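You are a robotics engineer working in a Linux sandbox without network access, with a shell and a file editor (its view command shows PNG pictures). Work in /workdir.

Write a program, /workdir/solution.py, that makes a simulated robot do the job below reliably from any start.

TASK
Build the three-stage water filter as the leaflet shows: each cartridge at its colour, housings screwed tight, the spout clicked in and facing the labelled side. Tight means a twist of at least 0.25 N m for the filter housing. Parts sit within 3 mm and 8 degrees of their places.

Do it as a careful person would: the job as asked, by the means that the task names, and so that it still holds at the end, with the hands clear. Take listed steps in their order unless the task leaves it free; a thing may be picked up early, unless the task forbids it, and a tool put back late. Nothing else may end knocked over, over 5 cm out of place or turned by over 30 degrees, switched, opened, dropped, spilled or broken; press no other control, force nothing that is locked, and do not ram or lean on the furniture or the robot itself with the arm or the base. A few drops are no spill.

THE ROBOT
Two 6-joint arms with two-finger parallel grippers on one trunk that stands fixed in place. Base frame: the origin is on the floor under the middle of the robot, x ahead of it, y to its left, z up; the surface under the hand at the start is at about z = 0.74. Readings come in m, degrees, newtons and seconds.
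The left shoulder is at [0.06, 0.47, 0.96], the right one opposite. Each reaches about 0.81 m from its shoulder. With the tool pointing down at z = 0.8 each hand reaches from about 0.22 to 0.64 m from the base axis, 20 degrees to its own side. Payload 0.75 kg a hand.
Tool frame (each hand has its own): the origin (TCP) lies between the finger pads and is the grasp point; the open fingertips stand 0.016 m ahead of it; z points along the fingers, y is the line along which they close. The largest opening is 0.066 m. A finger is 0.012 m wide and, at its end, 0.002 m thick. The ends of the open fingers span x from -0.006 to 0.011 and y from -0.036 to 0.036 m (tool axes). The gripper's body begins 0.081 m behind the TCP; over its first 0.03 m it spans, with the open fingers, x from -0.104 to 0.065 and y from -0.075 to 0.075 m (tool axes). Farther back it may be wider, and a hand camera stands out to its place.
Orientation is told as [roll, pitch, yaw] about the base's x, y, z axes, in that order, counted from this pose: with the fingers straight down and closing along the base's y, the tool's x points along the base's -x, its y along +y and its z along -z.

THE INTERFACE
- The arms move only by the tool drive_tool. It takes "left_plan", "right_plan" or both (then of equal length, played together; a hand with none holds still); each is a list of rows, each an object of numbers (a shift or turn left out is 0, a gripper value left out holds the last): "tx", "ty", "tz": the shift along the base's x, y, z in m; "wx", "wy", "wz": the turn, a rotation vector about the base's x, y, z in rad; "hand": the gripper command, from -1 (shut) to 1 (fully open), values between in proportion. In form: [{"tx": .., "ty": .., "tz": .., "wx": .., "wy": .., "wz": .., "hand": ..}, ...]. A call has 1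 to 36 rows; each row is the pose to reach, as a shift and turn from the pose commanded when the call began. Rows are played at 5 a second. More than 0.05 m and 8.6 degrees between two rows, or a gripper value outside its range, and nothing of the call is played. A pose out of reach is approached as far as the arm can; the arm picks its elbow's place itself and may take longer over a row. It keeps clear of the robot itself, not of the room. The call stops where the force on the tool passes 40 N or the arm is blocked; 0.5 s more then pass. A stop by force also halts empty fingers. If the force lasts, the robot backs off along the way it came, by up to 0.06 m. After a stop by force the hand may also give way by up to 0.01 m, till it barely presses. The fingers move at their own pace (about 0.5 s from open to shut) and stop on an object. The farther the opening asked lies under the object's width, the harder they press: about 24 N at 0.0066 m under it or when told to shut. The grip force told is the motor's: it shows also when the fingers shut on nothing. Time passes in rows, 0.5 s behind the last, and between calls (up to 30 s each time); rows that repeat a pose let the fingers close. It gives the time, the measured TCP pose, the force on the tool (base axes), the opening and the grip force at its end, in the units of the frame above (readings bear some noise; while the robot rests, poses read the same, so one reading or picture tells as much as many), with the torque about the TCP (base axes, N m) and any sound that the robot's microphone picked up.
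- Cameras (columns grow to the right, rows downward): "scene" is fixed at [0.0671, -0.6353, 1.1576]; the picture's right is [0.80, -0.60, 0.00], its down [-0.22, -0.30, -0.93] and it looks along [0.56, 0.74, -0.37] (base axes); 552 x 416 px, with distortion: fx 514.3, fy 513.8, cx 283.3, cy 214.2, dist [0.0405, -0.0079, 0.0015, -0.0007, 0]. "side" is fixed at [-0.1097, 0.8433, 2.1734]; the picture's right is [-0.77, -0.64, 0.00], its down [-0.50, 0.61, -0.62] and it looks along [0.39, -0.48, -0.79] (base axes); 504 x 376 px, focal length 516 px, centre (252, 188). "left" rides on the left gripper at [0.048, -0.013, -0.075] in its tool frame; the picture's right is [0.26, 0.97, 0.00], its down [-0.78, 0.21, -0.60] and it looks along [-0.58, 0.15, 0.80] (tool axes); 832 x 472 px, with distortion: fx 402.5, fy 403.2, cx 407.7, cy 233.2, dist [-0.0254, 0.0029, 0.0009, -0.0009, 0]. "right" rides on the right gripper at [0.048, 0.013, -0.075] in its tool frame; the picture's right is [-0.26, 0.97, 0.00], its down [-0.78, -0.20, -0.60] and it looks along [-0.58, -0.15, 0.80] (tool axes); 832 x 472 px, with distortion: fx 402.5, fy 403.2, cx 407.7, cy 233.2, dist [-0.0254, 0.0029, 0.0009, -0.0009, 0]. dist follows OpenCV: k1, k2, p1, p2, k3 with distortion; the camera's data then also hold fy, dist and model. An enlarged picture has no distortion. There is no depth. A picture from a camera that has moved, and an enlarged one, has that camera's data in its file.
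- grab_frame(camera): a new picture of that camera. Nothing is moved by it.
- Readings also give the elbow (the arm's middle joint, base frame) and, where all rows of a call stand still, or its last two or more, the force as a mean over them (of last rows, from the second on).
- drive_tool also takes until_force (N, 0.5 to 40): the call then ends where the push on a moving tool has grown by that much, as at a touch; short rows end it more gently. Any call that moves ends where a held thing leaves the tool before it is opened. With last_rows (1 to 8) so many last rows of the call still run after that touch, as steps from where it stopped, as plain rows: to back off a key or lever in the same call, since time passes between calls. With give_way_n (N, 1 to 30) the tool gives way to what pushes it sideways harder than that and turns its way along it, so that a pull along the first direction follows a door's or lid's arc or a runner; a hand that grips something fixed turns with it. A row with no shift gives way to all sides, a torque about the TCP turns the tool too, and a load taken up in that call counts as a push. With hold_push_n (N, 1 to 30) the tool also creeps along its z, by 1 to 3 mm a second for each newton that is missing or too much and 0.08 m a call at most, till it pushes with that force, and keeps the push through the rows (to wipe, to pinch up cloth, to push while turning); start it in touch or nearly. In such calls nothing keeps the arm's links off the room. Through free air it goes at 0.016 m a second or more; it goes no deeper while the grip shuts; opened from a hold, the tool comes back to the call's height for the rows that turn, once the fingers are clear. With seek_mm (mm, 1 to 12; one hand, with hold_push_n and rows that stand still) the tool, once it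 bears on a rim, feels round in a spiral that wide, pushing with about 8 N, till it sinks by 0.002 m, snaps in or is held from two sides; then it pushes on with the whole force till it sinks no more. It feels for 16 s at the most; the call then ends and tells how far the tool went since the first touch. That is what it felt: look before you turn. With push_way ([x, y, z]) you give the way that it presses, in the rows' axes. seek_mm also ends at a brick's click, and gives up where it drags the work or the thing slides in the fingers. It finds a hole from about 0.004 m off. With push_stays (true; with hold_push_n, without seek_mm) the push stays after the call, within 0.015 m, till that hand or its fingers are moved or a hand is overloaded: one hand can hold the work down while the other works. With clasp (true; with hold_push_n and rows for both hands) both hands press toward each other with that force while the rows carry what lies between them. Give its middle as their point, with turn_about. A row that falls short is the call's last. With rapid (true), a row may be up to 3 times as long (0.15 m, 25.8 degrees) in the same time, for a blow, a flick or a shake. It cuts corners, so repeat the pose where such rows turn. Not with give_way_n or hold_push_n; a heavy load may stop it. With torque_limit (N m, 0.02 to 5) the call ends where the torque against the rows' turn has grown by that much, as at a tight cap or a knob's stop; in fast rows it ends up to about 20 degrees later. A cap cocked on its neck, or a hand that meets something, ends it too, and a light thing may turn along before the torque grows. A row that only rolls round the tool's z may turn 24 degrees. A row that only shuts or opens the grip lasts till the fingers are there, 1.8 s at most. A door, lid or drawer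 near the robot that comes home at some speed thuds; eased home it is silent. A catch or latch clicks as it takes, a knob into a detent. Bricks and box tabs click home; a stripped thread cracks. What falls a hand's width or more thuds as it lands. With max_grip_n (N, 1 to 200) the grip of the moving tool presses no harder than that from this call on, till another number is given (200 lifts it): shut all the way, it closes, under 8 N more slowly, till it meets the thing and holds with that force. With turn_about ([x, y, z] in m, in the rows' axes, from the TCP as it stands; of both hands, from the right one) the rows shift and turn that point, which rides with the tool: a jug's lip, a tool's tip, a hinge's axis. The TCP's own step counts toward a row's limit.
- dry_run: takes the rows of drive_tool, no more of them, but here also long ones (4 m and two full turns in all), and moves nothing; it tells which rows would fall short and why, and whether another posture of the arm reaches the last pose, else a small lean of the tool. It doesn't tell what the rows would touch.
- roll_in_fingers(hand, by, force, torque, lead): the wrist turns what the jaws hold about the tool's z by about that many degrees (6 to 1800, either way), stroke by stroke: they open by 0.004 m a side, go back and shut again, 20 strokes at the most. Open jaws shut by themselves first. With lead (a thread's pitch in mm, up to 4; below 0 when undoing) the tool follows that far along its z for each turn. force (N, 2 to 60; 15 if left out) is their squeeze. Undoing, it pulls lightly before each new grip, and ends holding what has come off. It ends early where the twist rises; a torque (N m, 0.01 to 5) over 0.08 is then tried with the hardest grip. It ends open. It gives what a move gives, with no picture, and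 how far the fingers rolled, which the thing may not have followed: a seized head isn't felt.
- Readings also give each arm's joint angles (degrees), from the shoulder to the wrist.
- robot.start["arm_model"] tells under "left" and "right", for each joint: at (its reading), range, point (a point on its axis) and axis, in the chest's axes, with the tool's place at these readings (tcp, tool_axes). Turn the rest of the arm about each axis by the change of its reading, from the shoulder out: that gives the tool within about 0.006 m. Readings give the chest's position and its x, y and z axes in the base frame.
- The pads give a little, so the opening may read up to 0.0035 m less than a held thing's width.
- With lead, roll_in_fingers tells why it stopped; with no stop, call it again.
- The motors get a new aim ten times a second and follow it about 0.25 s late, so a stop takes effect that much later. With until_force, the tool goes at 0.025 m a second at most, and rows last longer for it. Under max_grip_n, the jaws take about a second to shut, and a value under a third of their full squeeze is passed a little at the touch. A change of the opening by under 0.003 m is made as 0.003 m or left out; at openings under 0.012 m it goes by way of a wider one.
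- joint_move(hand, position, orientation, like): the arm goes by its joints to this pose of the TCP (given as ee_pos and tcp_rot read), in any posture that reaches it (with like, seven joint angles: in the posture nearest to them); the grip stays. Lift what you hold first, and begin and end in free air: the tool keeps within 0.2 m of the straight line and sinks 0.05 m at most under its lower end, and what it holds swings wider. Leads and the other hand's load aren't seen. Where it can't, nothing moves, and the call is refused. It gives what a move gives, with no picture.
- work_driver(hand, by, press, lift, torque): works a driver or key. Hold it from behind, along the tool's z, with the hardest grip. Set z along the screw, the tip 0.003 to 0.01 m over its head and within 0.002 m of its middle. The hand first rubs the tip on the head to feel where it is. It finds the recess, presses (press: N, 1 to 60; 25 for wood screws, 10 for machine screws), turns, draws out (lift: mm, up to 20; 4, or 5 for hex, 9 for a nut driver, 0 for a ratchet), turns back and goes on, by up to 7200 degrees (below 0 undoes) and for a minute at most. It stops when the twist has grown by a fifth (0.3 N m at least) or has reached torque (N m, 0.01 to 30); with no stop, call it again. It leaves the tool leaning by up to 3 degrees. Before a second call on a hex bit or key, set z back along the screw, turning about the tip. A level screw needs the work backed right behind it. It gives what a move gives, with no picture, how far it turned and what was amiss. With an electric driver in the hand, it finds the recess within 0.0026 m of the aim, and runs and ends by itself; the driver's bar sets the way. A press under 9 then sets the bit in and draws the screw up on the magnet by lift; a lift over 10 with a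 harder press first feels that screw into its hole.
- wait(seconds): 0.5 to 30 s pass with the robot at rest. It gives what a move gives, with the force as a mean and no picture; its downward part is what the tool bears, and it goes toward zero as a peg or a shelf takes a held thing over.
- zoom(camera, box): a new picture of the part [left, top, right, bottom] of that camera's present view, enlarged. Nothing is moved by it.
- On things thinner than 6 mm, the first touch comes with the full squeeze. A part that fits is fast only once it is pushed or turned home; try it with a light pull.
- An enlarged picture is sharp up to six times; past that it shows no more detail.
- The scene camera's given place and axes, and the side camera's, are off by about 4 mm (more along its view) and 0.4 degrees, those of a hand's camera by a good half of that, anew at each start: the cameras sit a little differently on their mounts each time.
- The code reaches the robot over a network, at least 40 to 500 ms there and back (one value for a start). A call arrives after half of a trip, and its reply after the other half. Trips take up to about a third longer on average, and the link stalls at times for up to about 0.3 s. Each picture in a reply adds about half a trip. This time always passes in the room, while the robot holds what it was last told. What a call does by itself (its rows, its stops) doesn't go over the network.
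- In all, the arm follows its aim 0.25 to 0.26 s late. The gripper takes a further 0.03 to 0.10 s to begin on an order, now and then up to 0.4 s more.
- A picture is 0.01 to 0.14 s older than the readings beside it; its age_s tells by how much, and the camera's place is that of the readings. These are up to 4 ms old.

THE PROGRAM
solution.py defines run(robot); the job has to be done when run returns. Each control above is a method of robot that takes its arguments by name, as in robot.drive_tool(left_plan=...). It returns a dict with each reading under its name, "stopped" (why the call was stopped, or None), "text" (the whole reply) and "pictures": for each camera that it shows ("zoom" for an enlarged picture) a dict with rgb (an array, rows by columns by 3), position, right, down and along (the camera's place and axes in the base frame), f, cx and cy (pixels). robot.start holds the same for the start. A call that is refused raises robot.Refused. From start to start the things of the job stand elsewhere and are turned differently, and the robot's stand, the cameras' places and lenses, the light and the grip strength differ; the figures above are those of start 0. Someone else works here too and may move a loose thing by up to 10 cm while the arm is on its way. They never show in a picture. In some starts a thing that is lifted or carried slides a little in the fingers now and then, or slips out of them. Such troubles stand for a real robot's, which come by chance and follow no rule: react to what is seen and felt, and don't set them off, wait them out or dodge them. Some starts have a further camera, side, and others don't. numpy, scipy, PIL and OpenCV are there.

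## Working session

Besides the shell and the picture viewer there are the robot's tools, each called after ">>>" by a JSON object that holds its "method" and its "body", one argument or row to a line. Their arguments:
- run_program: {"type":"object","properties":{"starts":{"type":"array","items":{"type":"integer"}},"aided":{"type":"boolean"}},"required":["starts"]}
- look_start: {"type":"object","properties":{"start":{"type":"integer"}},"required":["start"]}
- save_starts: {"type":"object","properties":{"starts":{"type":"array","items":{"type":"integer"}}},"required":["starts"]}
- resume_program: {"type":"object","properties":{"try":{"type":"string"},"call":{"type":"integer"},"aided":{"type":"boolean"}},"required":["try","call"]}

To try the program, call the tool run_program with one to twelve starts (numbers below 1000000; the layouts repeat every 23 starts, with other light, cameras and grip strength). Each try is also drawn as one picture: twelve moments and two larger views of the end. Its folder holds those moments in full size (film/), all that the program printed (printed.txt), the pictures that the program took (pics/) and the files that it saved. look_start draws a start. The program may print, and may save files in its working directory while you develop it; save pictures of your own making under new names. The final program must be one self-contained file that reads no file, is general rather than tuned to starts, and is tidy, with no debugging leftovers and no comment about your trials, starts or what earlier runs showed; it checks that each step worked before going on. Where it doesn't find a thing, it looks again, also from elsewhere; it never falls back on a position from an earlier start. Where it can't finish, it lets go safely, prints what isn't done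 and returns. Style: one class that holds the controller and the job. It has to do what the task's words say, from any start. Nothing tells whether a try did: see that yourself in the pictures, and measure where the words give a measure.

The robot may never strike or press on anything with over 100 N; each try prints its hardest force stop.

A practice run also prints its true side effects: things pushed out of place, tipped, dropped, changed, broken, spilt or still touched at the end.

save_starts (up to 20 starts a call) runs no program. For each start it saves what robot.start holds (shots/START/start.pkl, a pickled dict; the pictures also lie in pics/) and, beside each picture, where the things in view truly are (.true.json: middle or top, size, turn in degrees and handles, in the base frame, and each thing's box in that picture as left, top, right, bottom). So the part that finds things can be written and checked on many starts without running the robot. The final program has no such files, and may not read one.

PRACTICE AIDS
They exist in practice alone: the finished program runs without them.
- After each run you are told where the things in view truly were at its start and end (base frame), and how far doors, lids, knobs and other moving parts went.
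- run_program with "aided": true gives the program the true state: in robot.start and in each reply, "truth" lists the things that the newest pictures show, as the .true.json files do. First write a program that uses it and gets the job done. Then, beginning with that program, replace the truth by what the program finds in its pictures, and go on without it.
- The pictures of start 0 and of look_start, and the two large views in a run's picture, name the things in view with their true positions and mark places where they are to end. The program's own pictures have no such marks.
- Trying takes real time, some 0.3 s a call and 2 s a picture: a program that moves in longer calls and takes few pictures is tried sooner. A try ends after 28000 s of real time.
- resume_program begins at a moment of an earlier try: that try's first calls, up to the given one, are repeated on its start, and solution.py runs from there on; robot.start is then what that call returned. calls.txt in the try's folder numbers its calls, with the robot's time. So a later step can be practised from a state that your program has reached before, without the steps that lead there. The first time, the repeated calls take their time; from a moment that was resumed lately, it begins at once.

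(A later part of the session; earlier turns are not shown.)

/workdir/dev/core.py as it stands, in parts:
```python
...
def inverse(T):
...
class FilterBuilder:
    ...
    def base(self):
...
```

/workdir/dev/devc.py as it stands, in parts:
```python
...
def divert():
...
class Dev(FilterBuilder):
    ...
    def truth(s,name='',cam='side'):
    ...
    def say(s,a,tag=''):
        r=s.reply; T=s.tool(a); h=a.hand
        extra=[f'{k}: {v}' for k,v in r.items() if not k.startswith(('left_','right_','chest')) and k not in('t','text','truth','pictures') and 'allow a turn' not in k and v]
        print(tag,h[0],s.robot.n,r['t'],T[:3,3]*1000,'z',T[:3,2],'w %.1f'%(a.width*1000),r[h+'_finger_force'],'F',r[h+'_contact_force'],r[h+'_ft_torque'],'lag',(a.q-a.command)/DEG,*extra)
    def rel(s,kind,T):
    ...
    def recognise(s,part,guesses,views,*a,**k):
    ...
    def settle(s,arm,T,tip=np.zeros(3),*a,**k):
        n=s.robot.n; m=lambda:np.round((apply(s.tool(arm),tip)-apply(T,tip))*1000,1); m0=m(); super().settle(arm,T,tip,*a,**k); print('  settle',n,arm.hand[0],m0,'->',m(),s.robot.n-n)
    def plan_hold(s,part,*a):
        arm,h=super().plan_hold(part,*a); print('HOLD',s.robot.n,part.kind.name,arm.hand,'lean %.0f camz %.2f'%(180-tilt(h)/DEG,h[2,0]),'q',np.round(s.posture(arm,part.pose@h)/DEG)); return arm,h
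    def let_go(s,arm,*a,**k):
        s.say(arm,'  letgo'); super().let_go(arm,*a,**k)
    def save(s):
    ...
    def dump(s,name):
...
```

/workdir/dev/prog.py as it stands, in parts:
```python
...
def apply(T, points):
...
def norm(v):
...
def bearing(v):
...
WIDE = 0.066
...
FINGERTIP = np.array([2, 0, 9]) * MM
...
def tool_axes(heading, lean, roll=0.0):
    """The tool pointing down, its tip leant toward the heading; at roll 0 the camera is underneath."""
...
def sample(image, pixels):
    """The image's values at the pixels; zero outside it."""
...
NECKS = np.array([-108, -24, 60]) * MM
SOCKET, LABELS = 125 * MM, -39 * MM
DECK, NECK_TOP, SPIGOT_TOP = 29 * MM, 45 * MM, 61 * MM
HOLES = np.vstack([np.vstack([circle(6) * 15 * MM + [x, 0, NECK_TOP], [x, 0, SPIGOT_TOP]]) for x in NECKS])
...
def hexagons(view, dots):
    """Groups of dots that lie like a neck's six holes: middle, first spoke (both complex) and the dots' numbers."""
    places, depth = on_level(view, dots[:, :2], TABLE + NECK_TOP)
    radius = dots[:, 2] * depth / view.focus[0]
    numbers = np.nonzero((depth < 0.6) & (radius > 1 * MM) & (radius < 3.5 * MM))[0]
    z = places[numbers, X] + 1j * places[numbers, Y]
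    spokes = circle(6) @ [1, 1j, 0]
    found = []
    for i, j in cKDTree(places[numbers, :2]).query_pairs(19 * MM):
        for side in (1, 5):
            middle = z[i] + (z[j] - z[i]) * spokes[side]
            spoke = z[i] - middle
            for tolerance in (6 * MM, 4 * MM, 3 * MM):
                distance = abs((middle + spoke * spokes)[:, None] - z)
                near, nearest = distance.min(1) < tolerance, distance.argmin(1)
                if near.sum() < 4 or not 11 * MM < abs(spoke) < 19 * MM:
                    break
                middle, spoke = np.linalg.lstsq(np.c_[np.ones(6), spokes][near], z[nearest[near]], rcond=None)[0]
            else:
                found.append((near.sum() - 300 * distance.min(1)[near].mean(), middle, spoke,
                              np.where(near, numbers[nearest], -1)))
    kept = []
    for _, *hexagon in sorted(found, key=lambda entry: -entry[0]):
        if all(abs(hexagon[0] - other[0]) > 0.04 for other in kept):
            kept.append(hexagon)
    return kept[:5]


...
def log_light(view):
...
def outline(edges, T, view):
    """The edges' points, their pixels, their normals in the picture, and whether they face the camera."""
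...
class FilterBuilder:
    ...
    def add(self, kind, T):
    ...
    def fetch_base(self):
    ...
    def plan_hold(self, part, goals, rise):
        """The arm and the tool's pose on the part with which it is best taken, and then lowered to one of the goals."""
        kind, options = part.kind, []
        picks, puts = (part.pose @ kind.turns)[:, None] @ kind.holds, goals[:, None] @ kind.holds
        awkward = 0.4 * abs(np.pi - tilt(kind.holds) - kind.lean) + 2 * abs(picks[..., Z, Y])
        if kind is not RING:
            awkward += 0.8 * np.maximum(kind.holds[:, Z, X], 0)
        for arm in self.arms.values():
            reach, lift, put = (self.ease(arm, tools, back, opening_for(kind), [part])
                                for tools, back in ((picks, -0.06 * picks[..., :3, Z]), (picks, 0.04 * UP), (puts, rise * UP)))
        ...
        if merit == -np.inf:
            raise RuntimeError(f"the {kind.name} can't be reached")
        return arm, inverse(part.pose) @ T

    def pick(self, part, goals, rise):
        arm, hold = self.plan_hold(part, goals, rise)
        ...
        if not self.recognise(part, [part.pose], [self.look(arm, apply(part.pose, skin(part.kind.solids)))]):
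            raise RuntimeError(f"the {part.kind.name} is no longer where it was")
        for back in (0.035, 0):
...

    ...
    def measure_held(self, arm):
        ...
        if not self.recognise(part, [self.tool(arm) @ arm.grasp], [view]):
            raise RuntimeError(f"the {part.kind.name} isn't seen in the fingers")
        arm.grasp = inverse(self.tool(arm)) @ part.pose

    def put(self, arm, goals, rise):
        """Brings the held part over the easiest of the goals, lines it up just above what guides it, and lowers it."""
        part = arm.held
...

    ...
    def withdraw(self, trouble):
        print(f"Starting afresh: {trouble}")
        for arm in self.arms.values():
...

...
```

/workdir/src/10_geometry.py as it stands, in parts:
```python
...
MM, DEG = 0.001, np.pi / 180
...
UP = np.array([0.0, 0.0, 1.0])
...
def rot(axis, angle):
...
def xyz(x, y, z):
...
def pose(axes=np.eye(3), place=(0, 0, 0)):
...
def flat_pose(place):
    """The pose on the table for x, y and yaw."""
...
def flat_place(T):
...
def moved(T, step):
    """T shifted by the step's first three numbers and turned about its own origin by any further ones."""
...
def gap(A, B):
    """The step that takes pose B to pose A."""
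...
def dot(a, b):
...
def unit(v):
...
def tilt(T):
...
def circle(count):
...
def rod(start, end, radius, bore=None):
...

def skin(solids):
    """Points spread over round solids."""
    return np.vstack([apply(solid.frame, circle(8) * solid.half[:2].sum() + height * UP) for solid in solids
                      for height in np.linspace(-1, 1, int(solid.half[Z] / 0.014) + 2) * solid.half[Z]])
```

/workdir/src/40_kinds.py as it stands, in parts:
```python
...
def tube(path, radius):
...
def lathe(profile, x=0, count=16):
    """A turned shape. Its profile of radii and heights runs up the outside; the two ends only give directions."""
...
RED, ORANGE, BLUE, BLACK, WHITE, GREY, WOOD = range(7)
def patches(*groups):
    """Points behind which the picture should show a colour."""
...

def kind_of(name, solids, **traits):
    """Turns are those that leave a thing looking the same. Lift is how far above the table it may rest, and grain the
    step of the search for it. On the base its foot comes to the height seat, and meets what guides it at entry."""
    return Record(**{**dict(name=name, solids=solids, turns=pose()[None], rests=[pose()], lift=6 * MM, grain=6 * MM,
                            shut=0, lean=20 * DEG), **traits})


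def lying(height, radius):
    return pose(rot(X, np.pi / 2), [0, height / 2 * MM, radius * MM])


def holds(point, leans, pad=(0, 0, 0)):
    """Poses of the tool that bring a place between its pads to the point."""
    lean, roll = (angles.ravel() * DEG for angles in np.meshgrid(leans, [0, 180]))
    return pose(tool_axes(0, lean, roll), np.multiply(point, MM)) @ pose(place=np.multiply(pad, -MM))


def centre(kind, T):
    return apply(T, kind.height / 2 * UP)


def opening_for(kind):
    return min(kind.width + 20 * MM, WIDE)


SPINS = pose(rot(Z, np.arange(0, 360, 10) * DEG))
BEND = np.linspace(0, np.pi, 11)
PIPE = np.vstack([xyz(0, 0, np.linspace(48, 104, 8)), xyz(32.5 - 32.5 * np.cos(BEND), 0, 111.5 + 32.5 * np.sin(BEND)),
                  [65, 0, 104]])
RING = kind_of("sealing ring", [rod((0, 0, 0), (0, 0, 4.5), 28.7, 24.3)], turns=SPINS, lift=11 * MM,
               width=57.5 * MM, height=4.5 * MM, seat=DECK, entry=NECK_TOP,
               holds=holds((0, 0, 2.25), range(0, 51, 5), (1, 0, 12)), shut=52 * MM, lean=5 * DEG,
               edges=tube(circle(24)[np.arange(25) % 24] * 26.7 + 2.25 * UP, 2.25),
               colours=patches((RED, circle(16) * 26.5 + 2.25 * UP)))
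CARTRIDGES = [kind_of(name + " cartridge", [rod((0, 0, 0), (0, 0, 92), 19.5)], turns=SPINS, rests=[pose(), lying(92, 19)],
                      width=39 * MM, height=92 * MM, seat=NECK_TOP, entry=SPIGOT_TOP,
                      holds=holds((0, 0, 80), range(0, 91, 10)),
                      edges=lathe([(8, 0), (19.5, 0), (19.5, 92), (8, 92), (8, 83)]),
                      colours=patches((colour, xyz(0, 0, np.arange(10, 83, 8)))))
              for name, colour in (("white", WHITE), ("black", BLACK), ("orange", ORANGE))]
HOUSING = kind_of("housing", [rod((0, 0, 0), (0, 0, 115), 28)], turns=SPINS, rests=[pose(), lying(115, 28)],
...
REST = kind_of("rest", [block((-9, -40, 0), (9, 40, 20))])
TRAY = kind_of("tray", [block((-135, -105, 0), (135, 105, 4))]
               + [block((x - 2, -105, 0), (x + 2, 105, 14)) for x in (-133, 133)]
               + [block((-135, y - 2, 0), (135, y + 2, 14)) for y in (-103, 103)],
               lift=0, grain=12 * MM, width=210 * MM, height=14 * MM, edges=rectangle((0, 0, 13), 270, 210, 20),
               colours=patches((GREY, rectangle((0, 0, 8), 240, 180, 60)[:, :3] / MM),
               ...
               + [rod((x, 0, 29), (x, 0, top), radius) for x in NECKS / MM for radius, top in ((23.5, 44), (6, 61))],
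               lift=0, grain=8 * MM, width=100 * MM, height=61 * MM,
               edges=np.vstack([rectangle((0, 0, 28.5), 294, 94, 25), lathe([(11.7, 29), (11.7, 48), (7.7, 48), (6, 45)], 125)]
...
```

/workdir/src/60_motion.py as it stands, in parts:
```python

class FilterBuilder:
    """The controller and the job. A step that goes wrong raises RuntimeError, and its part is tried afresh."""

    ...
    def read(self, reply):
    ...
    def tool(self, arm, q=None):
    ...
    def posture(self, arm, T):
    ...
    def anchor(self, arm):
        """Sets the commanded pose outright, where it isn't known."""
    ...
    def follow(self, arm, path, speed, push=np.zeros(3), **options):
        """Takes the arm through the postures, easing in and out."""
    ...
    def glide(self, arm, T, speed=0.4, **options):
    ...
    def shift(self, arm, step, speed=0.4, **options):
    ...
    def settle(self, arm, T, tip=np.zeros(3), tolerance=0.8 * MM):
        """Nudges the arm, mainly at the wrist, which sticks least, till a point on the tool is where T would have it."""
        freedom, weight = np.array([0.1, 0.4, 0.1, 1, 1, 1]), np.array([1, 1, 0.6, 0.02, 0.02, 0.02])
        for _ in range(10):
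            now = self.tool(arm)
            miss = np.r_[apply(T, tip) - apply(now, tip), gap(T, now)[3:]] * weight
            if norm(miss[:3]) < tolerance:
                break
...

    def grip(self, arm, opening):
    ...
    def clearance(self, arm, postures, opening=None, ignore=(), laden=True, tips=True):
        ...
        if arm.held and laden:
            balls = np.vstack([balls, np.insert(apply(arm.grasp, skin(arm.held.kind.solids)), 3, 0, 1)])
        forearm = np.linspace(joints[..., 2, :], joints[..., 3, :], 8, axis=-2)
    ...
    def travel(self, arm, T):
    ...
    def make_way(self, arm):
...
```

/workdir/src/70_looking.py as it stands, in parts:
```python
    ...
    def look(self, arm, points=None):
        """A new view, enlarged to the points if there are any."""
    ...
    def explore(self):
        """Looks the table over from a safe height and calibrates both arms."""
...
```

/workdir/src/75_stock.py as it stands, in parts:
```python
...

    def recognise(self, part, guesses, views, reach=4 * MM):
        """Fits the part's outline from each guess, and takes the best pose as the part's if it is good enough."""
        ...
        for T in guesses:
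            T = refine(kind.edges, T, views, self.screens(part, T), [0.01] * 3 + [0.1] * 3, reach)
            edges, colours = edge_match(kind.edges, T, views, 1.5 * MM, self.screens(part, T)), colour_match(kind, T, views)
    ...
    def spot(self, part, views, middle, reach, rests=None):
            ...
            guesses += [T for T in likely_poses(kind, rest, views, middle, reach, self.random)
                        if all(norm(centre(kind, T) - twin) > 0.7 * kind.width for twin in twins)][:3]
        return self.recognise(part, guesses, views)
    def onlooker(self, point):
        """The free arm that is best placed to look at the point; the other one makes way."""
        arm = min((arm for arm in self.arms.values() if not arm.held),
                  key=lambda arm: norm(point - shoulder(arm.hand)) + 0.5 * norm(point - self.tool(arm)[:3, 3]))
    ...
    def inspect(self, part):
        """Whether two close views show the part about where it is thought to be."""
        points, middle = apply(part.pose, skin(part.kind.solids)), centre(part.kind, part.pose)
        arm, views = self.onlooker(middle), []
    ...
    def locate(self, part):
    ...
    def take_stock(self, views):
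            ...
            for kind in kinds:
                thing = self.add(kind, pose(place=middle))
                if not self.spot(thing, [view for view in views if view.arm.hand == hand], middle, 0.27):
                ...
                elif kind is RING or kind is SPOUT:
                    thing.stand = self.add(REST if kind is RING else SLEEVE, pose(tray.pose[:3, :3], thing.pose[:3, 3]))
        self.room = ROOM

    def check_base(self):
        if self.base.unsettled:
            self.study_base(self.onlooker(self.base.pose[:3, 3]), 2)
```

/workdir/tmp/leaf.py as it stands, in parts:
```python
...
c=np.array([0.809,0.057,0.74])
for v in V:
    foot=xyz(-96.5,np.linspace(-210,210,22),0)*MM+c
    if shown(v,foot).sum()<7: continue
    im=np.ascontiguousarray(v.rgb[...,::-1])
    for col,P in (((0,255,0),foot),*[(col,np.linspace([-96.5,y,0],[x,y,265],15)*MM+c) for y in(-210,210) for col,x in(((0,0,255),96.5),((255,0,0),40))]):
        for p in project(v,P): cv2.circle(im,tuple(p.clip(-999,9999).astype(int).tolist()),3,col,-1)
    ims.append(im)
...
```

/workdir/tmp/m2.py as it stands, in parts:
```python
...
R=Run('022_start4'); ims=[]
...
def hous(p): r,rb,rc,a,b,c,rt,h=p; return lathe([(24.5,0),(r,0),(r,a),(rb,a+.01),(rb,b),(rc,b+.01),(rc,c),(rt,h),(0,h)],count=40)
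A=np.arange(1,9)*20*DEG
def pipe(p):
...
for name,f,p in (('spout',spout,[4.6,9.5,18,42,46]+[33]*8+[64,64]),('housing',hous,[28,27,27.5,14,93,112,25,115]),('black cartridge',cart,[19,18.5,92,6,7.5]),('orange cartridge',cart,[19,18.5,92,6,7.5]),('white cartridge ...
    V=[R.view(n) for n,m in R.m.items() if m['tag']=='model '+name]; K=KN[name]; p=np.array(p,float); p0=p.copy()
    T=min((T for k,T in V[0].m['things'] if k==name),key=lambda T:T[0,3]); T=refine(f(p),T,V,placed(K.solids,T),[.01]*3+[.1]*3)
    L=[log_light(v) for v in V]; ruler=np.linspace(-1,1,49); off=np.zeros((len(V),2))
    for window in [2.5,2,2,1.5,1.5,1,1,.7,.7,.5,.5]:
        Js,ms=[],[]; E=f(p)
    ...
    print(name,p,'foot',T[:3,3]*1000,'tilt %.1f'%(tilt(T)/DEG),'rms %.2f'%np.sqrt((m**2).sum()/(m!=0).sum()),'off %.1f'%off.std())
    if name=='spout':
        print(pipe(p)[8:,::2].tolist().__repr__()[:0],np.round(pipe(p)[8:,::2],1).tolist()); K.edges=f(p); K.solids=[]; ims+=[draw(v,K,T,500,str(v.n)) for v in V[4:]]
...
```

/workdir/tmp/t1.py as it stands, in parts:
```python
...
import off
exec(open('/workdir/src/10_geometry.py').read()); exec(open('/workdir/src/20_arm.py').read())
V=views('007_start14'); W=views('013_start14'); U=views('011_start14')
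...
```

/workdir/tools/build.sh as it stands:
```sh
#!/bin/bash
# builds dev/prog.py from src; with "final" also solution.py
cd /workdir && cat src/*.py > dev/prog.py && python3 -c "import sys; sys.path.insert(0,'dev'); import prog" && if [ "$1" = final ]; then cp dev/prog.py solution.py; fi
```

View /workdir/tmp/a.png

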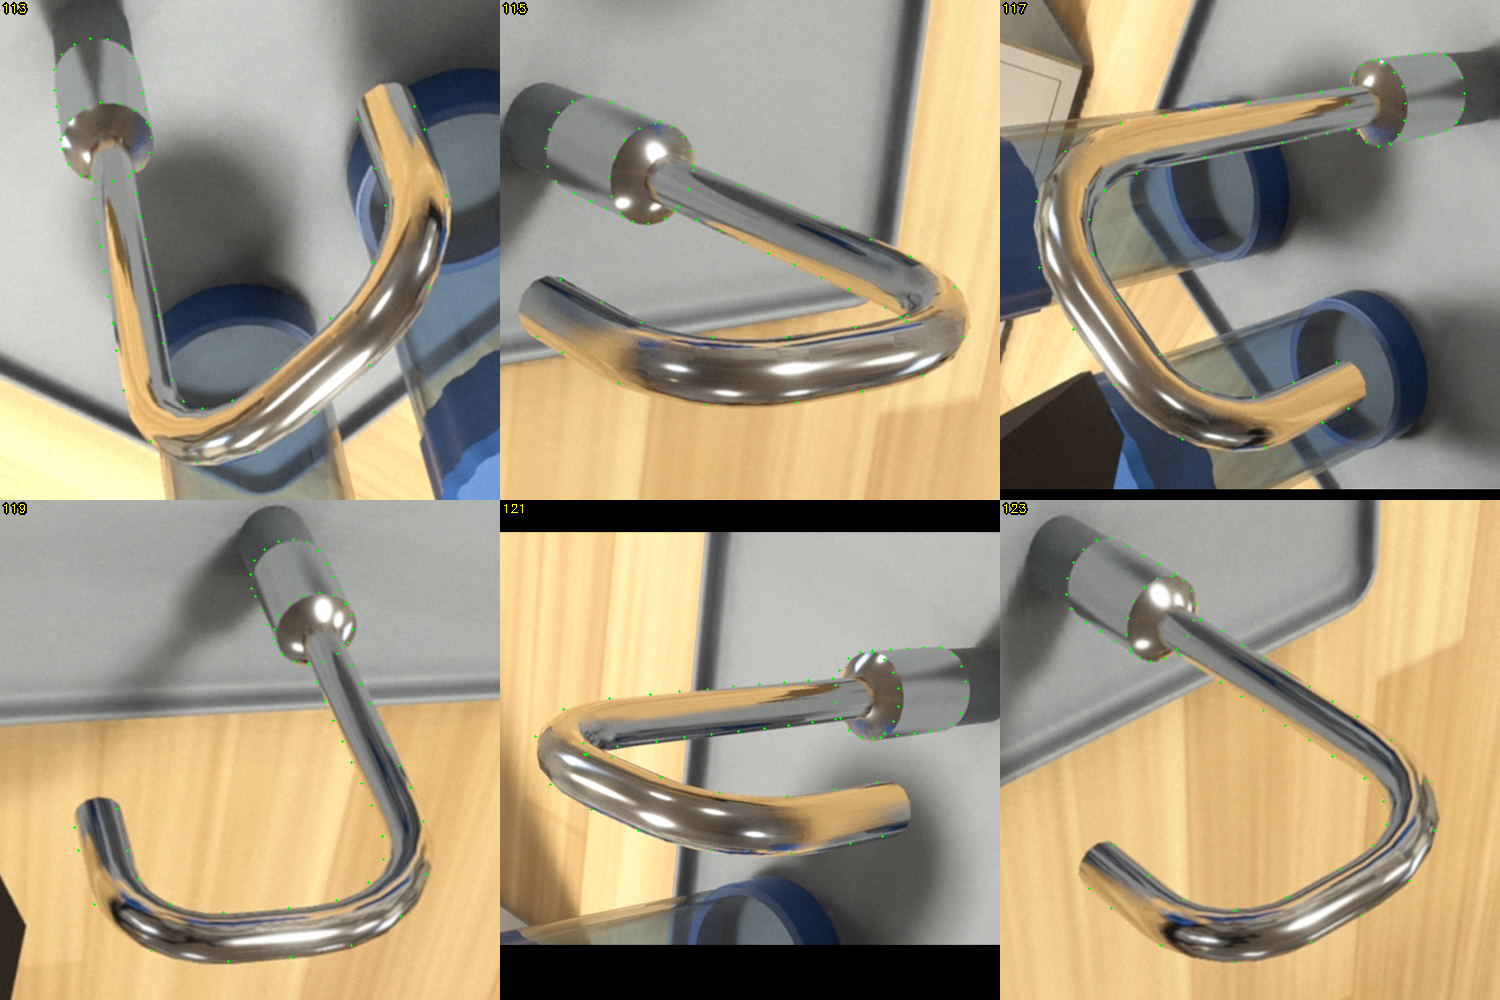

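```bash
cd /workdir && python3 - <<'E'
s=open('tmp/m2.py').read()
a=s.index('A=np.arange'); b=s.index("    V=[R.view")
s=s[:a]+'''Q=np.linspace(0,np.pi/2,7)
def pipe(p):
    r1,r2,H,W,e=p[5:10]; return np.vstack([xyz(0,0,np.linspace(50,105,12)),xyz(r1-r1*np.cos(Q),0,H-r1+r1*np.sin(Q)),xyz(W-r2+r2*np.sin(Q),0,H-r2+r2*np.cos(Q)),[W,0,114],[W,0,110],[W+e,0,106]])
def spout(p):
    rt,rc,a,b,c=p[:5]; P=pipe(p); return np.vstack([lathe([(6,a-.01),(rc,a),(rc,b),(rt,c)],count=16),tube(P[:13],rt),tube(P[12:19],p[10]),tube(P[18:26],p[11]),tube(P[25:],p[12])])
for name,f,p in (('spout',spout,[4.0,9.8,18.4,42.8,46,22,22,144,62,0,4.4,4.6,4.4]),):
'''+s[b:]
s=s.replace("[2.5,2,2,1.5","[2.5,2.5,2.5,2,2,2,1.5")
s=s.replace("    if name=='spout':","""    for v in V:
        o=[]
        for P in (pipe(p)[:13],pipe(p)[25:]):
            pts,px,nr,ok=outline(tube(P,4.3),T,v); sc=v.focus[0]/norm(pts-v.camera[:3,3]); prof=sample(log_light(v),px[:,None]+np.outer(sc*1.5*MM,ruler)[...,None]*nr[:,None]); st=norm(np.gradient(prof,axis=1)).reshape(2,-1,49).mean(1); o.append(ruler[st.argmax(1)]*1.5)
        print(v.n,'az %.0f'%(bearing(apply(inverse(T),v.camera[:3,3]))/DEG),*o)
    if name=='spout':""")
open('tmp/m3.py','w').write(s)
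E
python3 tmp/m3.py | cut -c1-200
```

```text
spout [  4.6   9.8  18.4  42.6  46.   28.   18.6 144.3  62.1   0.    3.8   4.3   4.6] foot [ 589.  -309.9  743.6] tilt 2.0 rms 0.53 off 0.7
105 az 16 [-0.1 -0.3] [-0.3 -0.5]
107 az 80 [-0.3 -0.5] [-0.3  0. ]
109 az 31 [-0.5 -0.5] [-0.4 -0.9]
111 az -18 [-0.2  0.1] [-0.2 -0.2]
113 az 46 [-0.1 -0.3] [ 0.6 -0.1]
115 az -22 [-0.5  0. ] [-0.4 -0.7]
117 az 51 [-0.6 -0.9] [-0.4 -0.2]
119 az -61 [0.4 0.9] [1.  0.7]
121 az 18 [ 0.  -0.7] [-0.1  0.2]
123 az -44 [0.9 0.6] [-0.4 -0.1]
 [[0.0, 90.0], [0.0, 95.0], [0.0, 100.0], [0.0, 105.0], [0.0, 116.3], [1.0, 123.5], [3.8, 130.3], [8.2, 136.1], [14.0, 140.5], [20.7, 143.3], [28.0, 144.3], [43.5, 144.3], [48.3, 143.6], [52.8, 141.8]
```

```bash
cd /workdir && python3 - <<'E'
p='src/40_kinds.py'; s=open(p).read()
a=s.index('def kind_of'); b=s.index('TRAY = kind_of')
s=s[:a]+'''def kind_of(name, solids, **traits):
    """Turns are those that leave a thing looking the same. Lift is how far above the table it may rest, and grain the
    step of the search for it. Lowered onto the base, its foot meets what guides it at the height entry, is let go at
    release, and is home at seat."""
    return Record(**{**dict(name=name, solids=solids, turns=pose()[None], rests=[pose()], lift=6 * MM, grain=6 * MM),
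                     **traits})


def lying(height, radius):
    return pose(rot(X, np.pi / 2), [0, height / 2 * MM, radius * MM])


def holds(point, leans, rolls=(0, 180), pad=(0, 0, 0)):
    """Poses of the tool that bring a place between its pads to the point."""
    lean, roll = (angles.ravel() * DEG for angles in np.meshgrid(leans, rolls))
    return pose(tool_axes(0, lean, roll), np.multiply(point, MM)) @ pose(place=np.multiply(pad, -MM))


def centre(kind, T):
    return apply(T, kind.height / 2 * UP)


SPINS = pose(rot(Z, np.arange(0, 360, 10) * DEG))
QUARTER = np.linspace(0, np.pi / 2, 5)
PIPE = np.vstack([xyz(0, 0, np.linspace(48, 108, 8)), xyz(28 - 28 * np.cos(QUARTER), 0, 116.3 + 28 * np.sin(QUARTER)),
                  xyz(43.5 + 18.5 * np.sin(QUARTER), 0, 125.8 + 18.5 * np.cos(QUARTER)), xyz(62, 0, [115, 104])])
# A ring is held by its wall, so that it stays round.
RING = kind_of("sealing ring", [rod((0, 0, 0), (0, 0, 4.5), 28.7, 24.3)], turns=SPINS, lift=11 * MM,
               width=4.5 * MM, height=4.5 * MM, entry=NECK_TOP + 2 * MM, release=41 * MM, seat=DECK, opening=14 * MM,
               holds=holds((-26.5, 0, 2.25), range(0, 46, 5), (-90, 90), (3, 0, 12)),
               edges=tube(circle(24)[np.arange(25) % 24] * 26.7 + 2.25 * UP, 2.25),
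               colours=patches((RED, circle(16) * 26.5 + 2.25 * UP)))
CARTRIDGES = [kind_of(name + " cartridge", [rod((0, 0, 0), (0, 0, 92), 19.4)], turns=SPINS, rests=[pose(), lying(92, 19)],
                      width=39 * MM, height=92 * MM, entry=SPIGOT_TOP, release=NECK_TOP, seat=NECK_TOP, opening=60 * MM,
                      holds=holds((0, 0, 80), range(0, 91, 10)),
                      edges=lathe([(8, 0), (19.4, 0), (19, 6.4), (19, 85.6), (19.4, 92), (7.8, 92), (7.8, 83)]),
                      colours=patches((colour, xyz(0, 0, np.arange(10, 83, 8)))))
              for name, colour in (("white", WHITE), ("black", BLACK), ("orange", ORANGE))]
HOUSING = kind_of("housing", [rod((0, 0, 0), (0, 0, 115), 27.8)], turns=SPINS, rests=[pose(), lying(115, 28)],
                  width=56 * MM, height=115 * MM, entry=137 * MM, release=42 * MM, seat=34 * MM, opening=WIDE,
                  holds=holds((0, 0, 104), range(0, 91, 10)),
                  edges=lathe([(24.5, 9), (24.5, 0), (27.9, 0), (27.4, 13.3), (27.4, 93), (27.6, 112), (24.8, 115), (0, 115)]),
                  colours=patches((BLUE, circle(8) * 18 + 110 * UP), (BLUE, circle(8) * 27 + 7 * UP)))
SPOUT = kind_of("spout", [rod((0, 0, 0), (0, 0, 18), 6), rod((0, 0, 18), (0, 0, 43), 10)]
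                + [rod(PIPE[a], PIPE[b], 4.3) for a, b in ((0, 8), (8, 10), (10, 12), (12, 14), (14, 16), (16, 19))],
                rests=[pose(), lying(149, 7), lying(149, 7) @ SPINS[18]], width=9 * MM, height=149 * MM,
                entry=48 * MM, release=32 * MM, seat=30 * MM, opening=30 * MM, holds=holds((14, 0, 136), range(-40, 41, 10)),
                edges=np.vstack([lathe([(6, 1), (6, 18), (9.8, 18), (9.8, 42.6), (4.6, 46)], count=12), tube(PIPE, 4.3)]),
                colours=patches((GREY, xyz(0, 0, np.arange(5, 45, 5)))))
# The sleeve in which the spout stands, and the ends of the bar on which a ring rests, which the fingers keep off.
SLEEVE = kind_of("sleeve", [rod((0, 0, 0), (0, 0, 18), 9.5)])
REST = kind_of("rest", [rod((0, y, 0), (0, y, 25), 6) for y in (-26, 26)])
'''+s[b:]
s=s.replace("width=210 * MM, ","").replace("width=100 * MM, ","")
open(p,'w').write(s)

p='src/75_stock.py'; s=open(p).read()
s=s.replace("views, reach=4 * MM):","views, spread=0.01):").replace("[0.01] * 3 + [0.1] * 3, reach)","[spread] * 3 + [15 * spread] * 3)")
s=s.replace("> 0.7 * kind.width for","> 0.04 for")
s=s.replace('''        """The free arm that is best placed to look at the point; the other one makes way."""
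        arm = min((arm for arm in self.arms.values() if not arm.held),''','''        """The free arm that is best placed to look at the point; the other one makes way."""
        arm = min((arm for arm in self.arms.values() if not arm.held),''')
a=s.index("    def check_base")
s=s[:a]+'''    def check_base(self):
        """Looks whether the base is still in its place; if it isn't, what is fitted to it has gone along."""
        before = self.base.pose
        try:
            self.locate(self.base)
        finally:
            after = flat_pose(flat_place(self.base.pose))
            shifted = norm(apply(after, HOLES) - apply(before, HOLES)).max() > 1.5 * MM
            self.base.pose, self.base.unsettled = after if shifted else before, shifted or self.base.unsettled
            for thing in self.things:
                if thing.seat is not None:
                    thing.pose = self.base.pose @ thing.seat
'''
s=s.replace("thing.stand = self.add(","self.add(")
s=s.replace("points, middle = apply(part.pose, skin(part.kind.solids)), centre","points, middle = apply(part.pose, part.kind.marks), centre")
open(p,'w').write(s)
p='src/40_kinds.py'; s=open(p).read()
s=s.replace('''solids=solids, turns=pose()[None], rests=[pose()], lift=6 * MM, grain=6 * MM),
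                     **traits})''','''solids=solids, marks=skin(solids), turns=pose()[None], rests=[pose()],
                            lift=6 * MM, grain=6 * MM), **traits})''')
open(p,'w').write(s)
p='src/10_geometry.py'; s=open(p).read()
a=s.index('def skin')
s=s[:a]+'''def skin(solids):
    """Points spread over the solids."""
    square = np.round(circle(8))
    return np.vstack([apply(solid.frame, (circle(8) * solid.half[:2].sum() if solid.round else square * solid.half) + z * UP)
                      for solid in solids for z in np.linspace(-1, 1, int(solid.half[Z] / 0.014) + 2) * solid.half[Z]])
'''
open(p,'w').write(s)
p='src/60_motion.py'; s=open(p).read()
s=s.replace("skin(arm.held.kind.solids)","arm.held.kind.marks")
s=s.replace("np.array([1, 1, 0.6, 0.02, 0.02, 0.02])\n        for _ in range(10):","np.array([1, 1, 0.5, 0.02, 0.02, 0.02])\n        for slack in np.linspace(1, 1.8, 16):").replace("< tolerance:","< slack * tolerance:")
open(p,'w').write(s)
E
cat > src/85_parts.py <<'E'

    # Handling parts

    def plan_hold(self, part, goals, rise):
        """The arm and the tool's pose on the part with which it is best taken, and then lowered to one of the goals."""
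        kind, options = part.kind, []
        picks, puts = (part.pose @ kind.turns)[:, None] @ kind.holds, goals[:, None] @ kind.holds
        lean = np.pi - tilt(kind.holds)
        if kind is RING:
            awkward = 0.6 * abs(lean - 20 * DEG)
        else:
            awkward = 0.4 * lean + 2 * abs(picks[..., Z, Y]) + 0.6 * np.maximum(kind.holds[:, Z, X], 0)
        for arm in self.arms.values():
            reach, lift, put = (self.ease(arm, tools, back, kind.opening, [part])
                                for tools, back in ((picks, -0.06 * picks[..., :3, Z]), (picks, 0.04 * UP), (puts, rise * UP)))
            ease = np.minimum(np.minimum(reach, lift), put.max(0))
            merit = np.where(ease > 0.1, ease + 0.1 * (reach + lift) - awkward, -np.inf)
            options.append((merit.max(), arm, picks.reshape(-1, 4, 4)[merit.argmax()]))
        merit, arm, T = max(options, key=lambda option: option[0])
        if merit == -np.inf:
            raise RuntimeError(f"the {kind.name} can't be reached")
        return arm, inverse(part.pose) @ T

    def pick(self, part, goals, rise):
        arm, hold = self.plan_hold(part, goals, rise)
        self.make_way(arm)
        arm.opening = part.kind.opening
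        self.travel(arm, part.pose @ hold @ pose(place=-0.06 * UP))
        if not self.recognise(part, [part.pose], [self.look(arm, apply(part.pose, part.kind.marks))], 1 * MM):
            raise RuntimeError(f"the {part.kind.name} is no longer where it was")
        for back in (0.035, 0):
            T = part.pose @ hold @ pose(place=-back * UP)
            self.glide(arm, T, 0.3)
            self.settle(arm, T, FINGERTIP, 1.1 * MM)
        self.grip(arm, 0)
        arm.held, arm.grasp = part, inverse(hold)
        self.check_grip(arm)
        self.shift(arm, 0.04 * UP, 0.25)
        return arm

    def check_grip(self, arm):
        part = arm.held
        part.pose = self.tool(arm) @ arm.grasp
        if not max(part.kind.width - 6 * MM, 0.7 * MM) < arm.width < part.kind.width + 4 * MM:
            arm.held = None
            raise RuntimeError(f"the {part.kind.name} isn't in the fingers")

    def measure_held(self, arm):
        part = arm.held
        self.check_grip(arm)
        if not self.recognise(part, [part.pose], [self.look(arm, apply(part.pose, part.kind.marks))], 4 * MM):
            raise RuntimeError(f"the {part.kind.name} isn't seen in the fingers")
        arm.grasp = inverse(self.tool(arm)) @ part.pose

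    def put(self, arm, goals, rise):
        """Brings the held part over the easiest of the goals, lines it up just above what guides it, and lowers it."""
        part, tools = arm.held, goals @ inverse(arm.grasp)
        ease = self.ease(arm, tools, rise * UP, part.kind.opening, ())
        goal = goals[np.argmax(ease - 0.01 * norm(self.posture(arm, tools) - arm.q))]
        entry = moved(goal, (rise - HOVER) * UP)
        self.make_way(arm)
        self.travel(arm, moved(goal, rise * UP) @ inverse(arm.grasp))
        for aside in np.vstack([np.zeros((2, 3)), circle(5) * 2 * MM]):
            self.measure_held(arm)
            T = moved(entry, aside + 4 * MM * UP) @ inverse(arm.grasp)
            self.glide(arm, T, 0.2)
            self.settle(arm, T, arm.grasp[:3, 3])
            dip = min(rise - HOVER, 9 * MM)
            self.shift(arm, -(4 * MM + dip) * UP, 0.1)
            if (self.tool(arm) @ arm.grasp)[Z, 3] < entry[Z, 3] - dip + 5 * MM:
                self.shift(arm, (HOVER + dip - rise) * UP, 0.2, push=-2 * UP)
                part.pose, arm.held = goal, None
                return self.let_go(arm, part.kind.opening)
            self.shift(arm, (dip + 8 * MM) * UP, 0.2)
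        raise RuntimeError(f"the {part.kind.name} doesn't go on")

    def let_go(self, arm, opening):
        self.grip(arm, opening)
        self.shift(arm, 0.035 * UP, 0.25)

    def withdraw(self, trouble):
        print(f"Starting afresh: {trouble}")
        for arm in self.arms.values():
            self.anchor(arm)
            if not arm.held and self.tool(arm)[Z, 3] < 0.95:
                self.let_go(arm, min(arm.width + 16 * MM, WIDE))

    # Driving parts home

    def approach(self, part, tools, opening, awkward=0):
        """Lines up the better arm a little above the easiest of the tool poses."""
        merits = {hand: self.ease(arm, tools, 0.04 * UP, opening, [part, self.base]) - awkward for hand, arm in self.arms.items()}
        arm = self.arms[max(merits, key=lambda hand: merits[hand].max())]
        T, arm.opening = tools[merits[arm.hand].argmax()], opening
        self.make_way(arm)
        self.travel(arm, moved(T, 0.04 * UP))
        self.settle(arm, moved(T, 0.04 * UP), FINGERTIP)
        return arm, T

    def press_ring(self, part, seat):
        """Pushes the ring down with a finger on either side of the neck, one of them where the ring is highest."""
        tools = ((seat @ SPINS)[:, None] @ holds((0, 0, 4), [0, 10, 20], pad=(3, 0, 16))).reshape(-1, 4, 4)
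        askew = abs(dot(tools[:, :2, X], unit(part.pose[:2, Z])))
        arm, T = self.approach(part, tools, 50 * MM, 0.5 * askew + np.pi - tilt(tools))
        self.shift(arm, -0.04 * UP, 0.15, push=-4 * UP)
        self.shift(arm, 0.04 * UP)
        part.pose = seat

    def roll(self, arm, angle, speed, pitch=0, **options):
        """Turns the wrist to the angle, following a thread down; whether a limit on the twist ended that."""
        end = self.posture(arm, moved(self.tool(arm, arm.goal), (arm.goal[5] - angle) / (2 * np.pi) * pitch * UP))
        try:
            self.follow(arm, [np.r_[end[:5], angle]], speed, **options)
        except RuntimeError as stop:
            if "torque" not in str(stop):
                raise
            return True
        return False

    def screw(self, part, seat):
        upright = pose(place=[*seat[:2, 3], part.pose[Z, 3]])
        arm, T = self.approach(part, upright @ SPINS @ HOUSING.holds[0], WIDE)
        self.shift(arm, -0.04 * UP, 0.3)
        for _ in range(6):
            self.roll(arm, -STROKE, 1)
            self.settle(arm, pose(self.tool(arm, arm.goal)[:3, :3], [*T[:2, 3], self.tool(arm)[Z, 3]]))
            self.grip(arm, 0)
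            seated = self.roll(arm, STROKE, 0.8, PITCH, torque_limit=0.15)
            self.say(arm, 'stroke')
            self.grip(arm, WIDE)
            if seated:
                break
        self.tighten(arm)
        self.let_go(arm, WIDE)
        part.pose = seat
E
sed -i 's/^class FilterBuilder:/HOVER, STROKE, PITCH = 16 * MM, 150 * DEG, 4 * MM\n\n\nclass FilterBuilder:/' src/60_motion.py
cat > src/90_job.py <<'E'

    # The job

    def fit(self, kind, x):
        part = min((thing for thing in self.things if thing.kind is kind and thing.seat is None),
                   key=lambda thing: thing.pose[X, 3])
        place = pose(rot(Z, -np.pi / 2), [x, 0, kind.seat])
        seat = self.base.pose @ place
        goals, rise = moved(seat, (kind.release - kind.seat) * UP) @ kind.turns, kind.entry - kind.release + HOVER
        self.locate(part)
        self.put(self.pick(part, goals, rise), goals, rise)
        part.seat = place
        if kind is RING:
            part.pose = seat
        self.inspect(part)
        if kind is RING and abs(gap(part.pose, seat)[Z]) > 1.5 * MM:
            self.press_ring(part, seat)
            self.inspect(part)
        if kind is HOUSING:
            self.screw(part, seat)
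            self.inspect(part)
        self.check_base()
E
python3 - <<'E'
p='/workdir/dev/devc.py'; s=open(p).read()
s=s.replace("    def let_go(s","""    def anchor(s,arm):
        if s.reply.get('stopped'): s.say(arm,'STOP')
        super().anchor(arm)
    def tighten(s,arm):
        for lim,speed in ((.25,.3),(.3,.3),(.35,.3),(.4,.3)):
            s.roll(arm,-30*DEG,1); s.roll(arm,-15*DEG,.3); s.say(arm,'free'); s.grip(arm,0); s.say(arm,'gripped'); r=s.roll(arm,15*DEG,speed,torque_limit=lim); s.say(arm,'tight %s %s'%(lim,r)); s.grip(arm,WIDE)
            print([(t['centre'],t['yaw']) for t in s.truth('filter housing',arm.hand) if norm(t['centre'][:2]-s.tool(arm)[:2,3])<.03])
    def let_go(s""").replace("print('  settle',n,arm.hand[0],m0,'->',m(),s.robot.n-n)","s.robot.n-n>3 and print('  settle',n,arm.hand[0],m0,'->',m(),s.robot.n-n)")
s=s.replace("print(tag,h[0],s.robot.n,r['t'],T[:3,3]*1000,'z',T[:3,2],'w %.1f'%(a.width*1000),r[h+'_finger_force'],'F',r[h+'_contact_force'],r[h+'_ft_torque'],'lag',(a.q-a.command)/DEG,*extra)",
"print(tag,h[0],s.robot.n,np.round(apply(inverse(s.base.pose),T[:3,3])*1000,1) if s.base else '','q6 %.0f w %.1f'%(a.q[5]/DEG,a.width*1000),r[h+'_finger_force'],'F',r[h+'_contact_force'],'tz',r[h+'_ft_torque'][2],*[x[:110] for x in extra])")
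open(p,'w').write(s)
E
cat > solution.py <<'E'
import sys; sys.path.insert(0,'/workdir/dev')
from devc import *
def run(robot):
    c=Dev(robot); print=divert()
    try:
        c.tag='explore'; views=c.explore(); c.tag='stock'; c.take_stock(views); c.tag='drag'; c.fetch_base(); c.tag='job'
        print('base',flat_place(c.base.pose)*[1000,1000,1/DEG])
        for kind,x in [(RING,x) for x in NECKS]+list(zip(CARTRIDGES,NECKS))+[(HOUSING,x) for x in NECKS]+[(SPOUT,SOCKET)]:
            try: c.fit(kind,x)
            except c.troubles as e:
                for a in c.arms.values(): a.held=None
                c.withdraw(e)
        c.dump('e%.0f'%(1e4*robot.start['left_ee_pos'][0]))
    except Exception: print(traceback.format_exc())
    finally: c.save()
E
tools/build.sh
```

```text
(no output)
```

>>> {"method": "run_program", "body": {
  "starts": [8],
  "aided": true
}}

```text
start 8: the program ran to its end; ended at 1189 s after 495 calls; force stops 0; side effects: none; picture: runs/024_start8/film.png
truly, at the start (base frame, m): filter base middle [0.498, 0.017, 0.77], turned -57.0 degrees; sealing ring middle [0.476, 0.277, 0.753], turned -93.0 degrees; white filter cartridge middle [0.657, 0.361, 0.79], turned -93.0 degrees; sealing ring middle [0.564, 0.272, 0.753], turned -93.0 degrees; black filter cartridge middle [0.481, 0.372, 0.79], turned -93.0 degrees; sealing ring middle [0.651, 0.267, 0.753], turned -93.0 degrees; orange filter cartridge middle [0.569, 0.366, 0.79], turned -93.0 degrees; filter housing middle [0.479, -0.264, 0.801], turned -100.0 degrees; filter housing middle [0.566, -0.279, 0.801], turned -100.0 degrees; filter housing middle [0.653, -0.294, 0.801], turned -100.0 degrees; filter spout middle [0.548, -0.377, 0.818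], turned -100.0 degrees; housing tray middle [0.558, -0.323, 0.751], turned -100.0 degrees
truly, at the end (base frame, m): filter base middle [0.331, 0.014, 0.77], turned -82.0 degrees; sealing ring middle [0.316, 0.121, 0.771], turned -111.0 degrees; white filter cartridge middle [0.316, 0.121, 0.831], turned -172.0 degrees; sealing ring middle [0.563, 0.272, 0.753], turned -93.0 degrees; black filter cartridge middle [0.328, 0.037, 0.831], turned -143.0 degrees; sealing ring middle [0.651, 0.266, 0.753], turned -93.0 degrees; orange filter cartridge middle [0.34, -0.045, 0.831], turned -111.0 degrees; filter housing middle [0.328, 0.038, 0.84], turned -38.0 degrees; filter housing middle [0.34, -0.046, 0.832], turned -73.0 degrees; filter housing middle [0.652, -0.294, 0.801], turned -100.0 degrees; filter spout middle [0.318, -0.115, 0.846], turned -81.0 degrees; cartridge tray middle [0.566, 0.316, 0.747], turned -93.0 degrees
```

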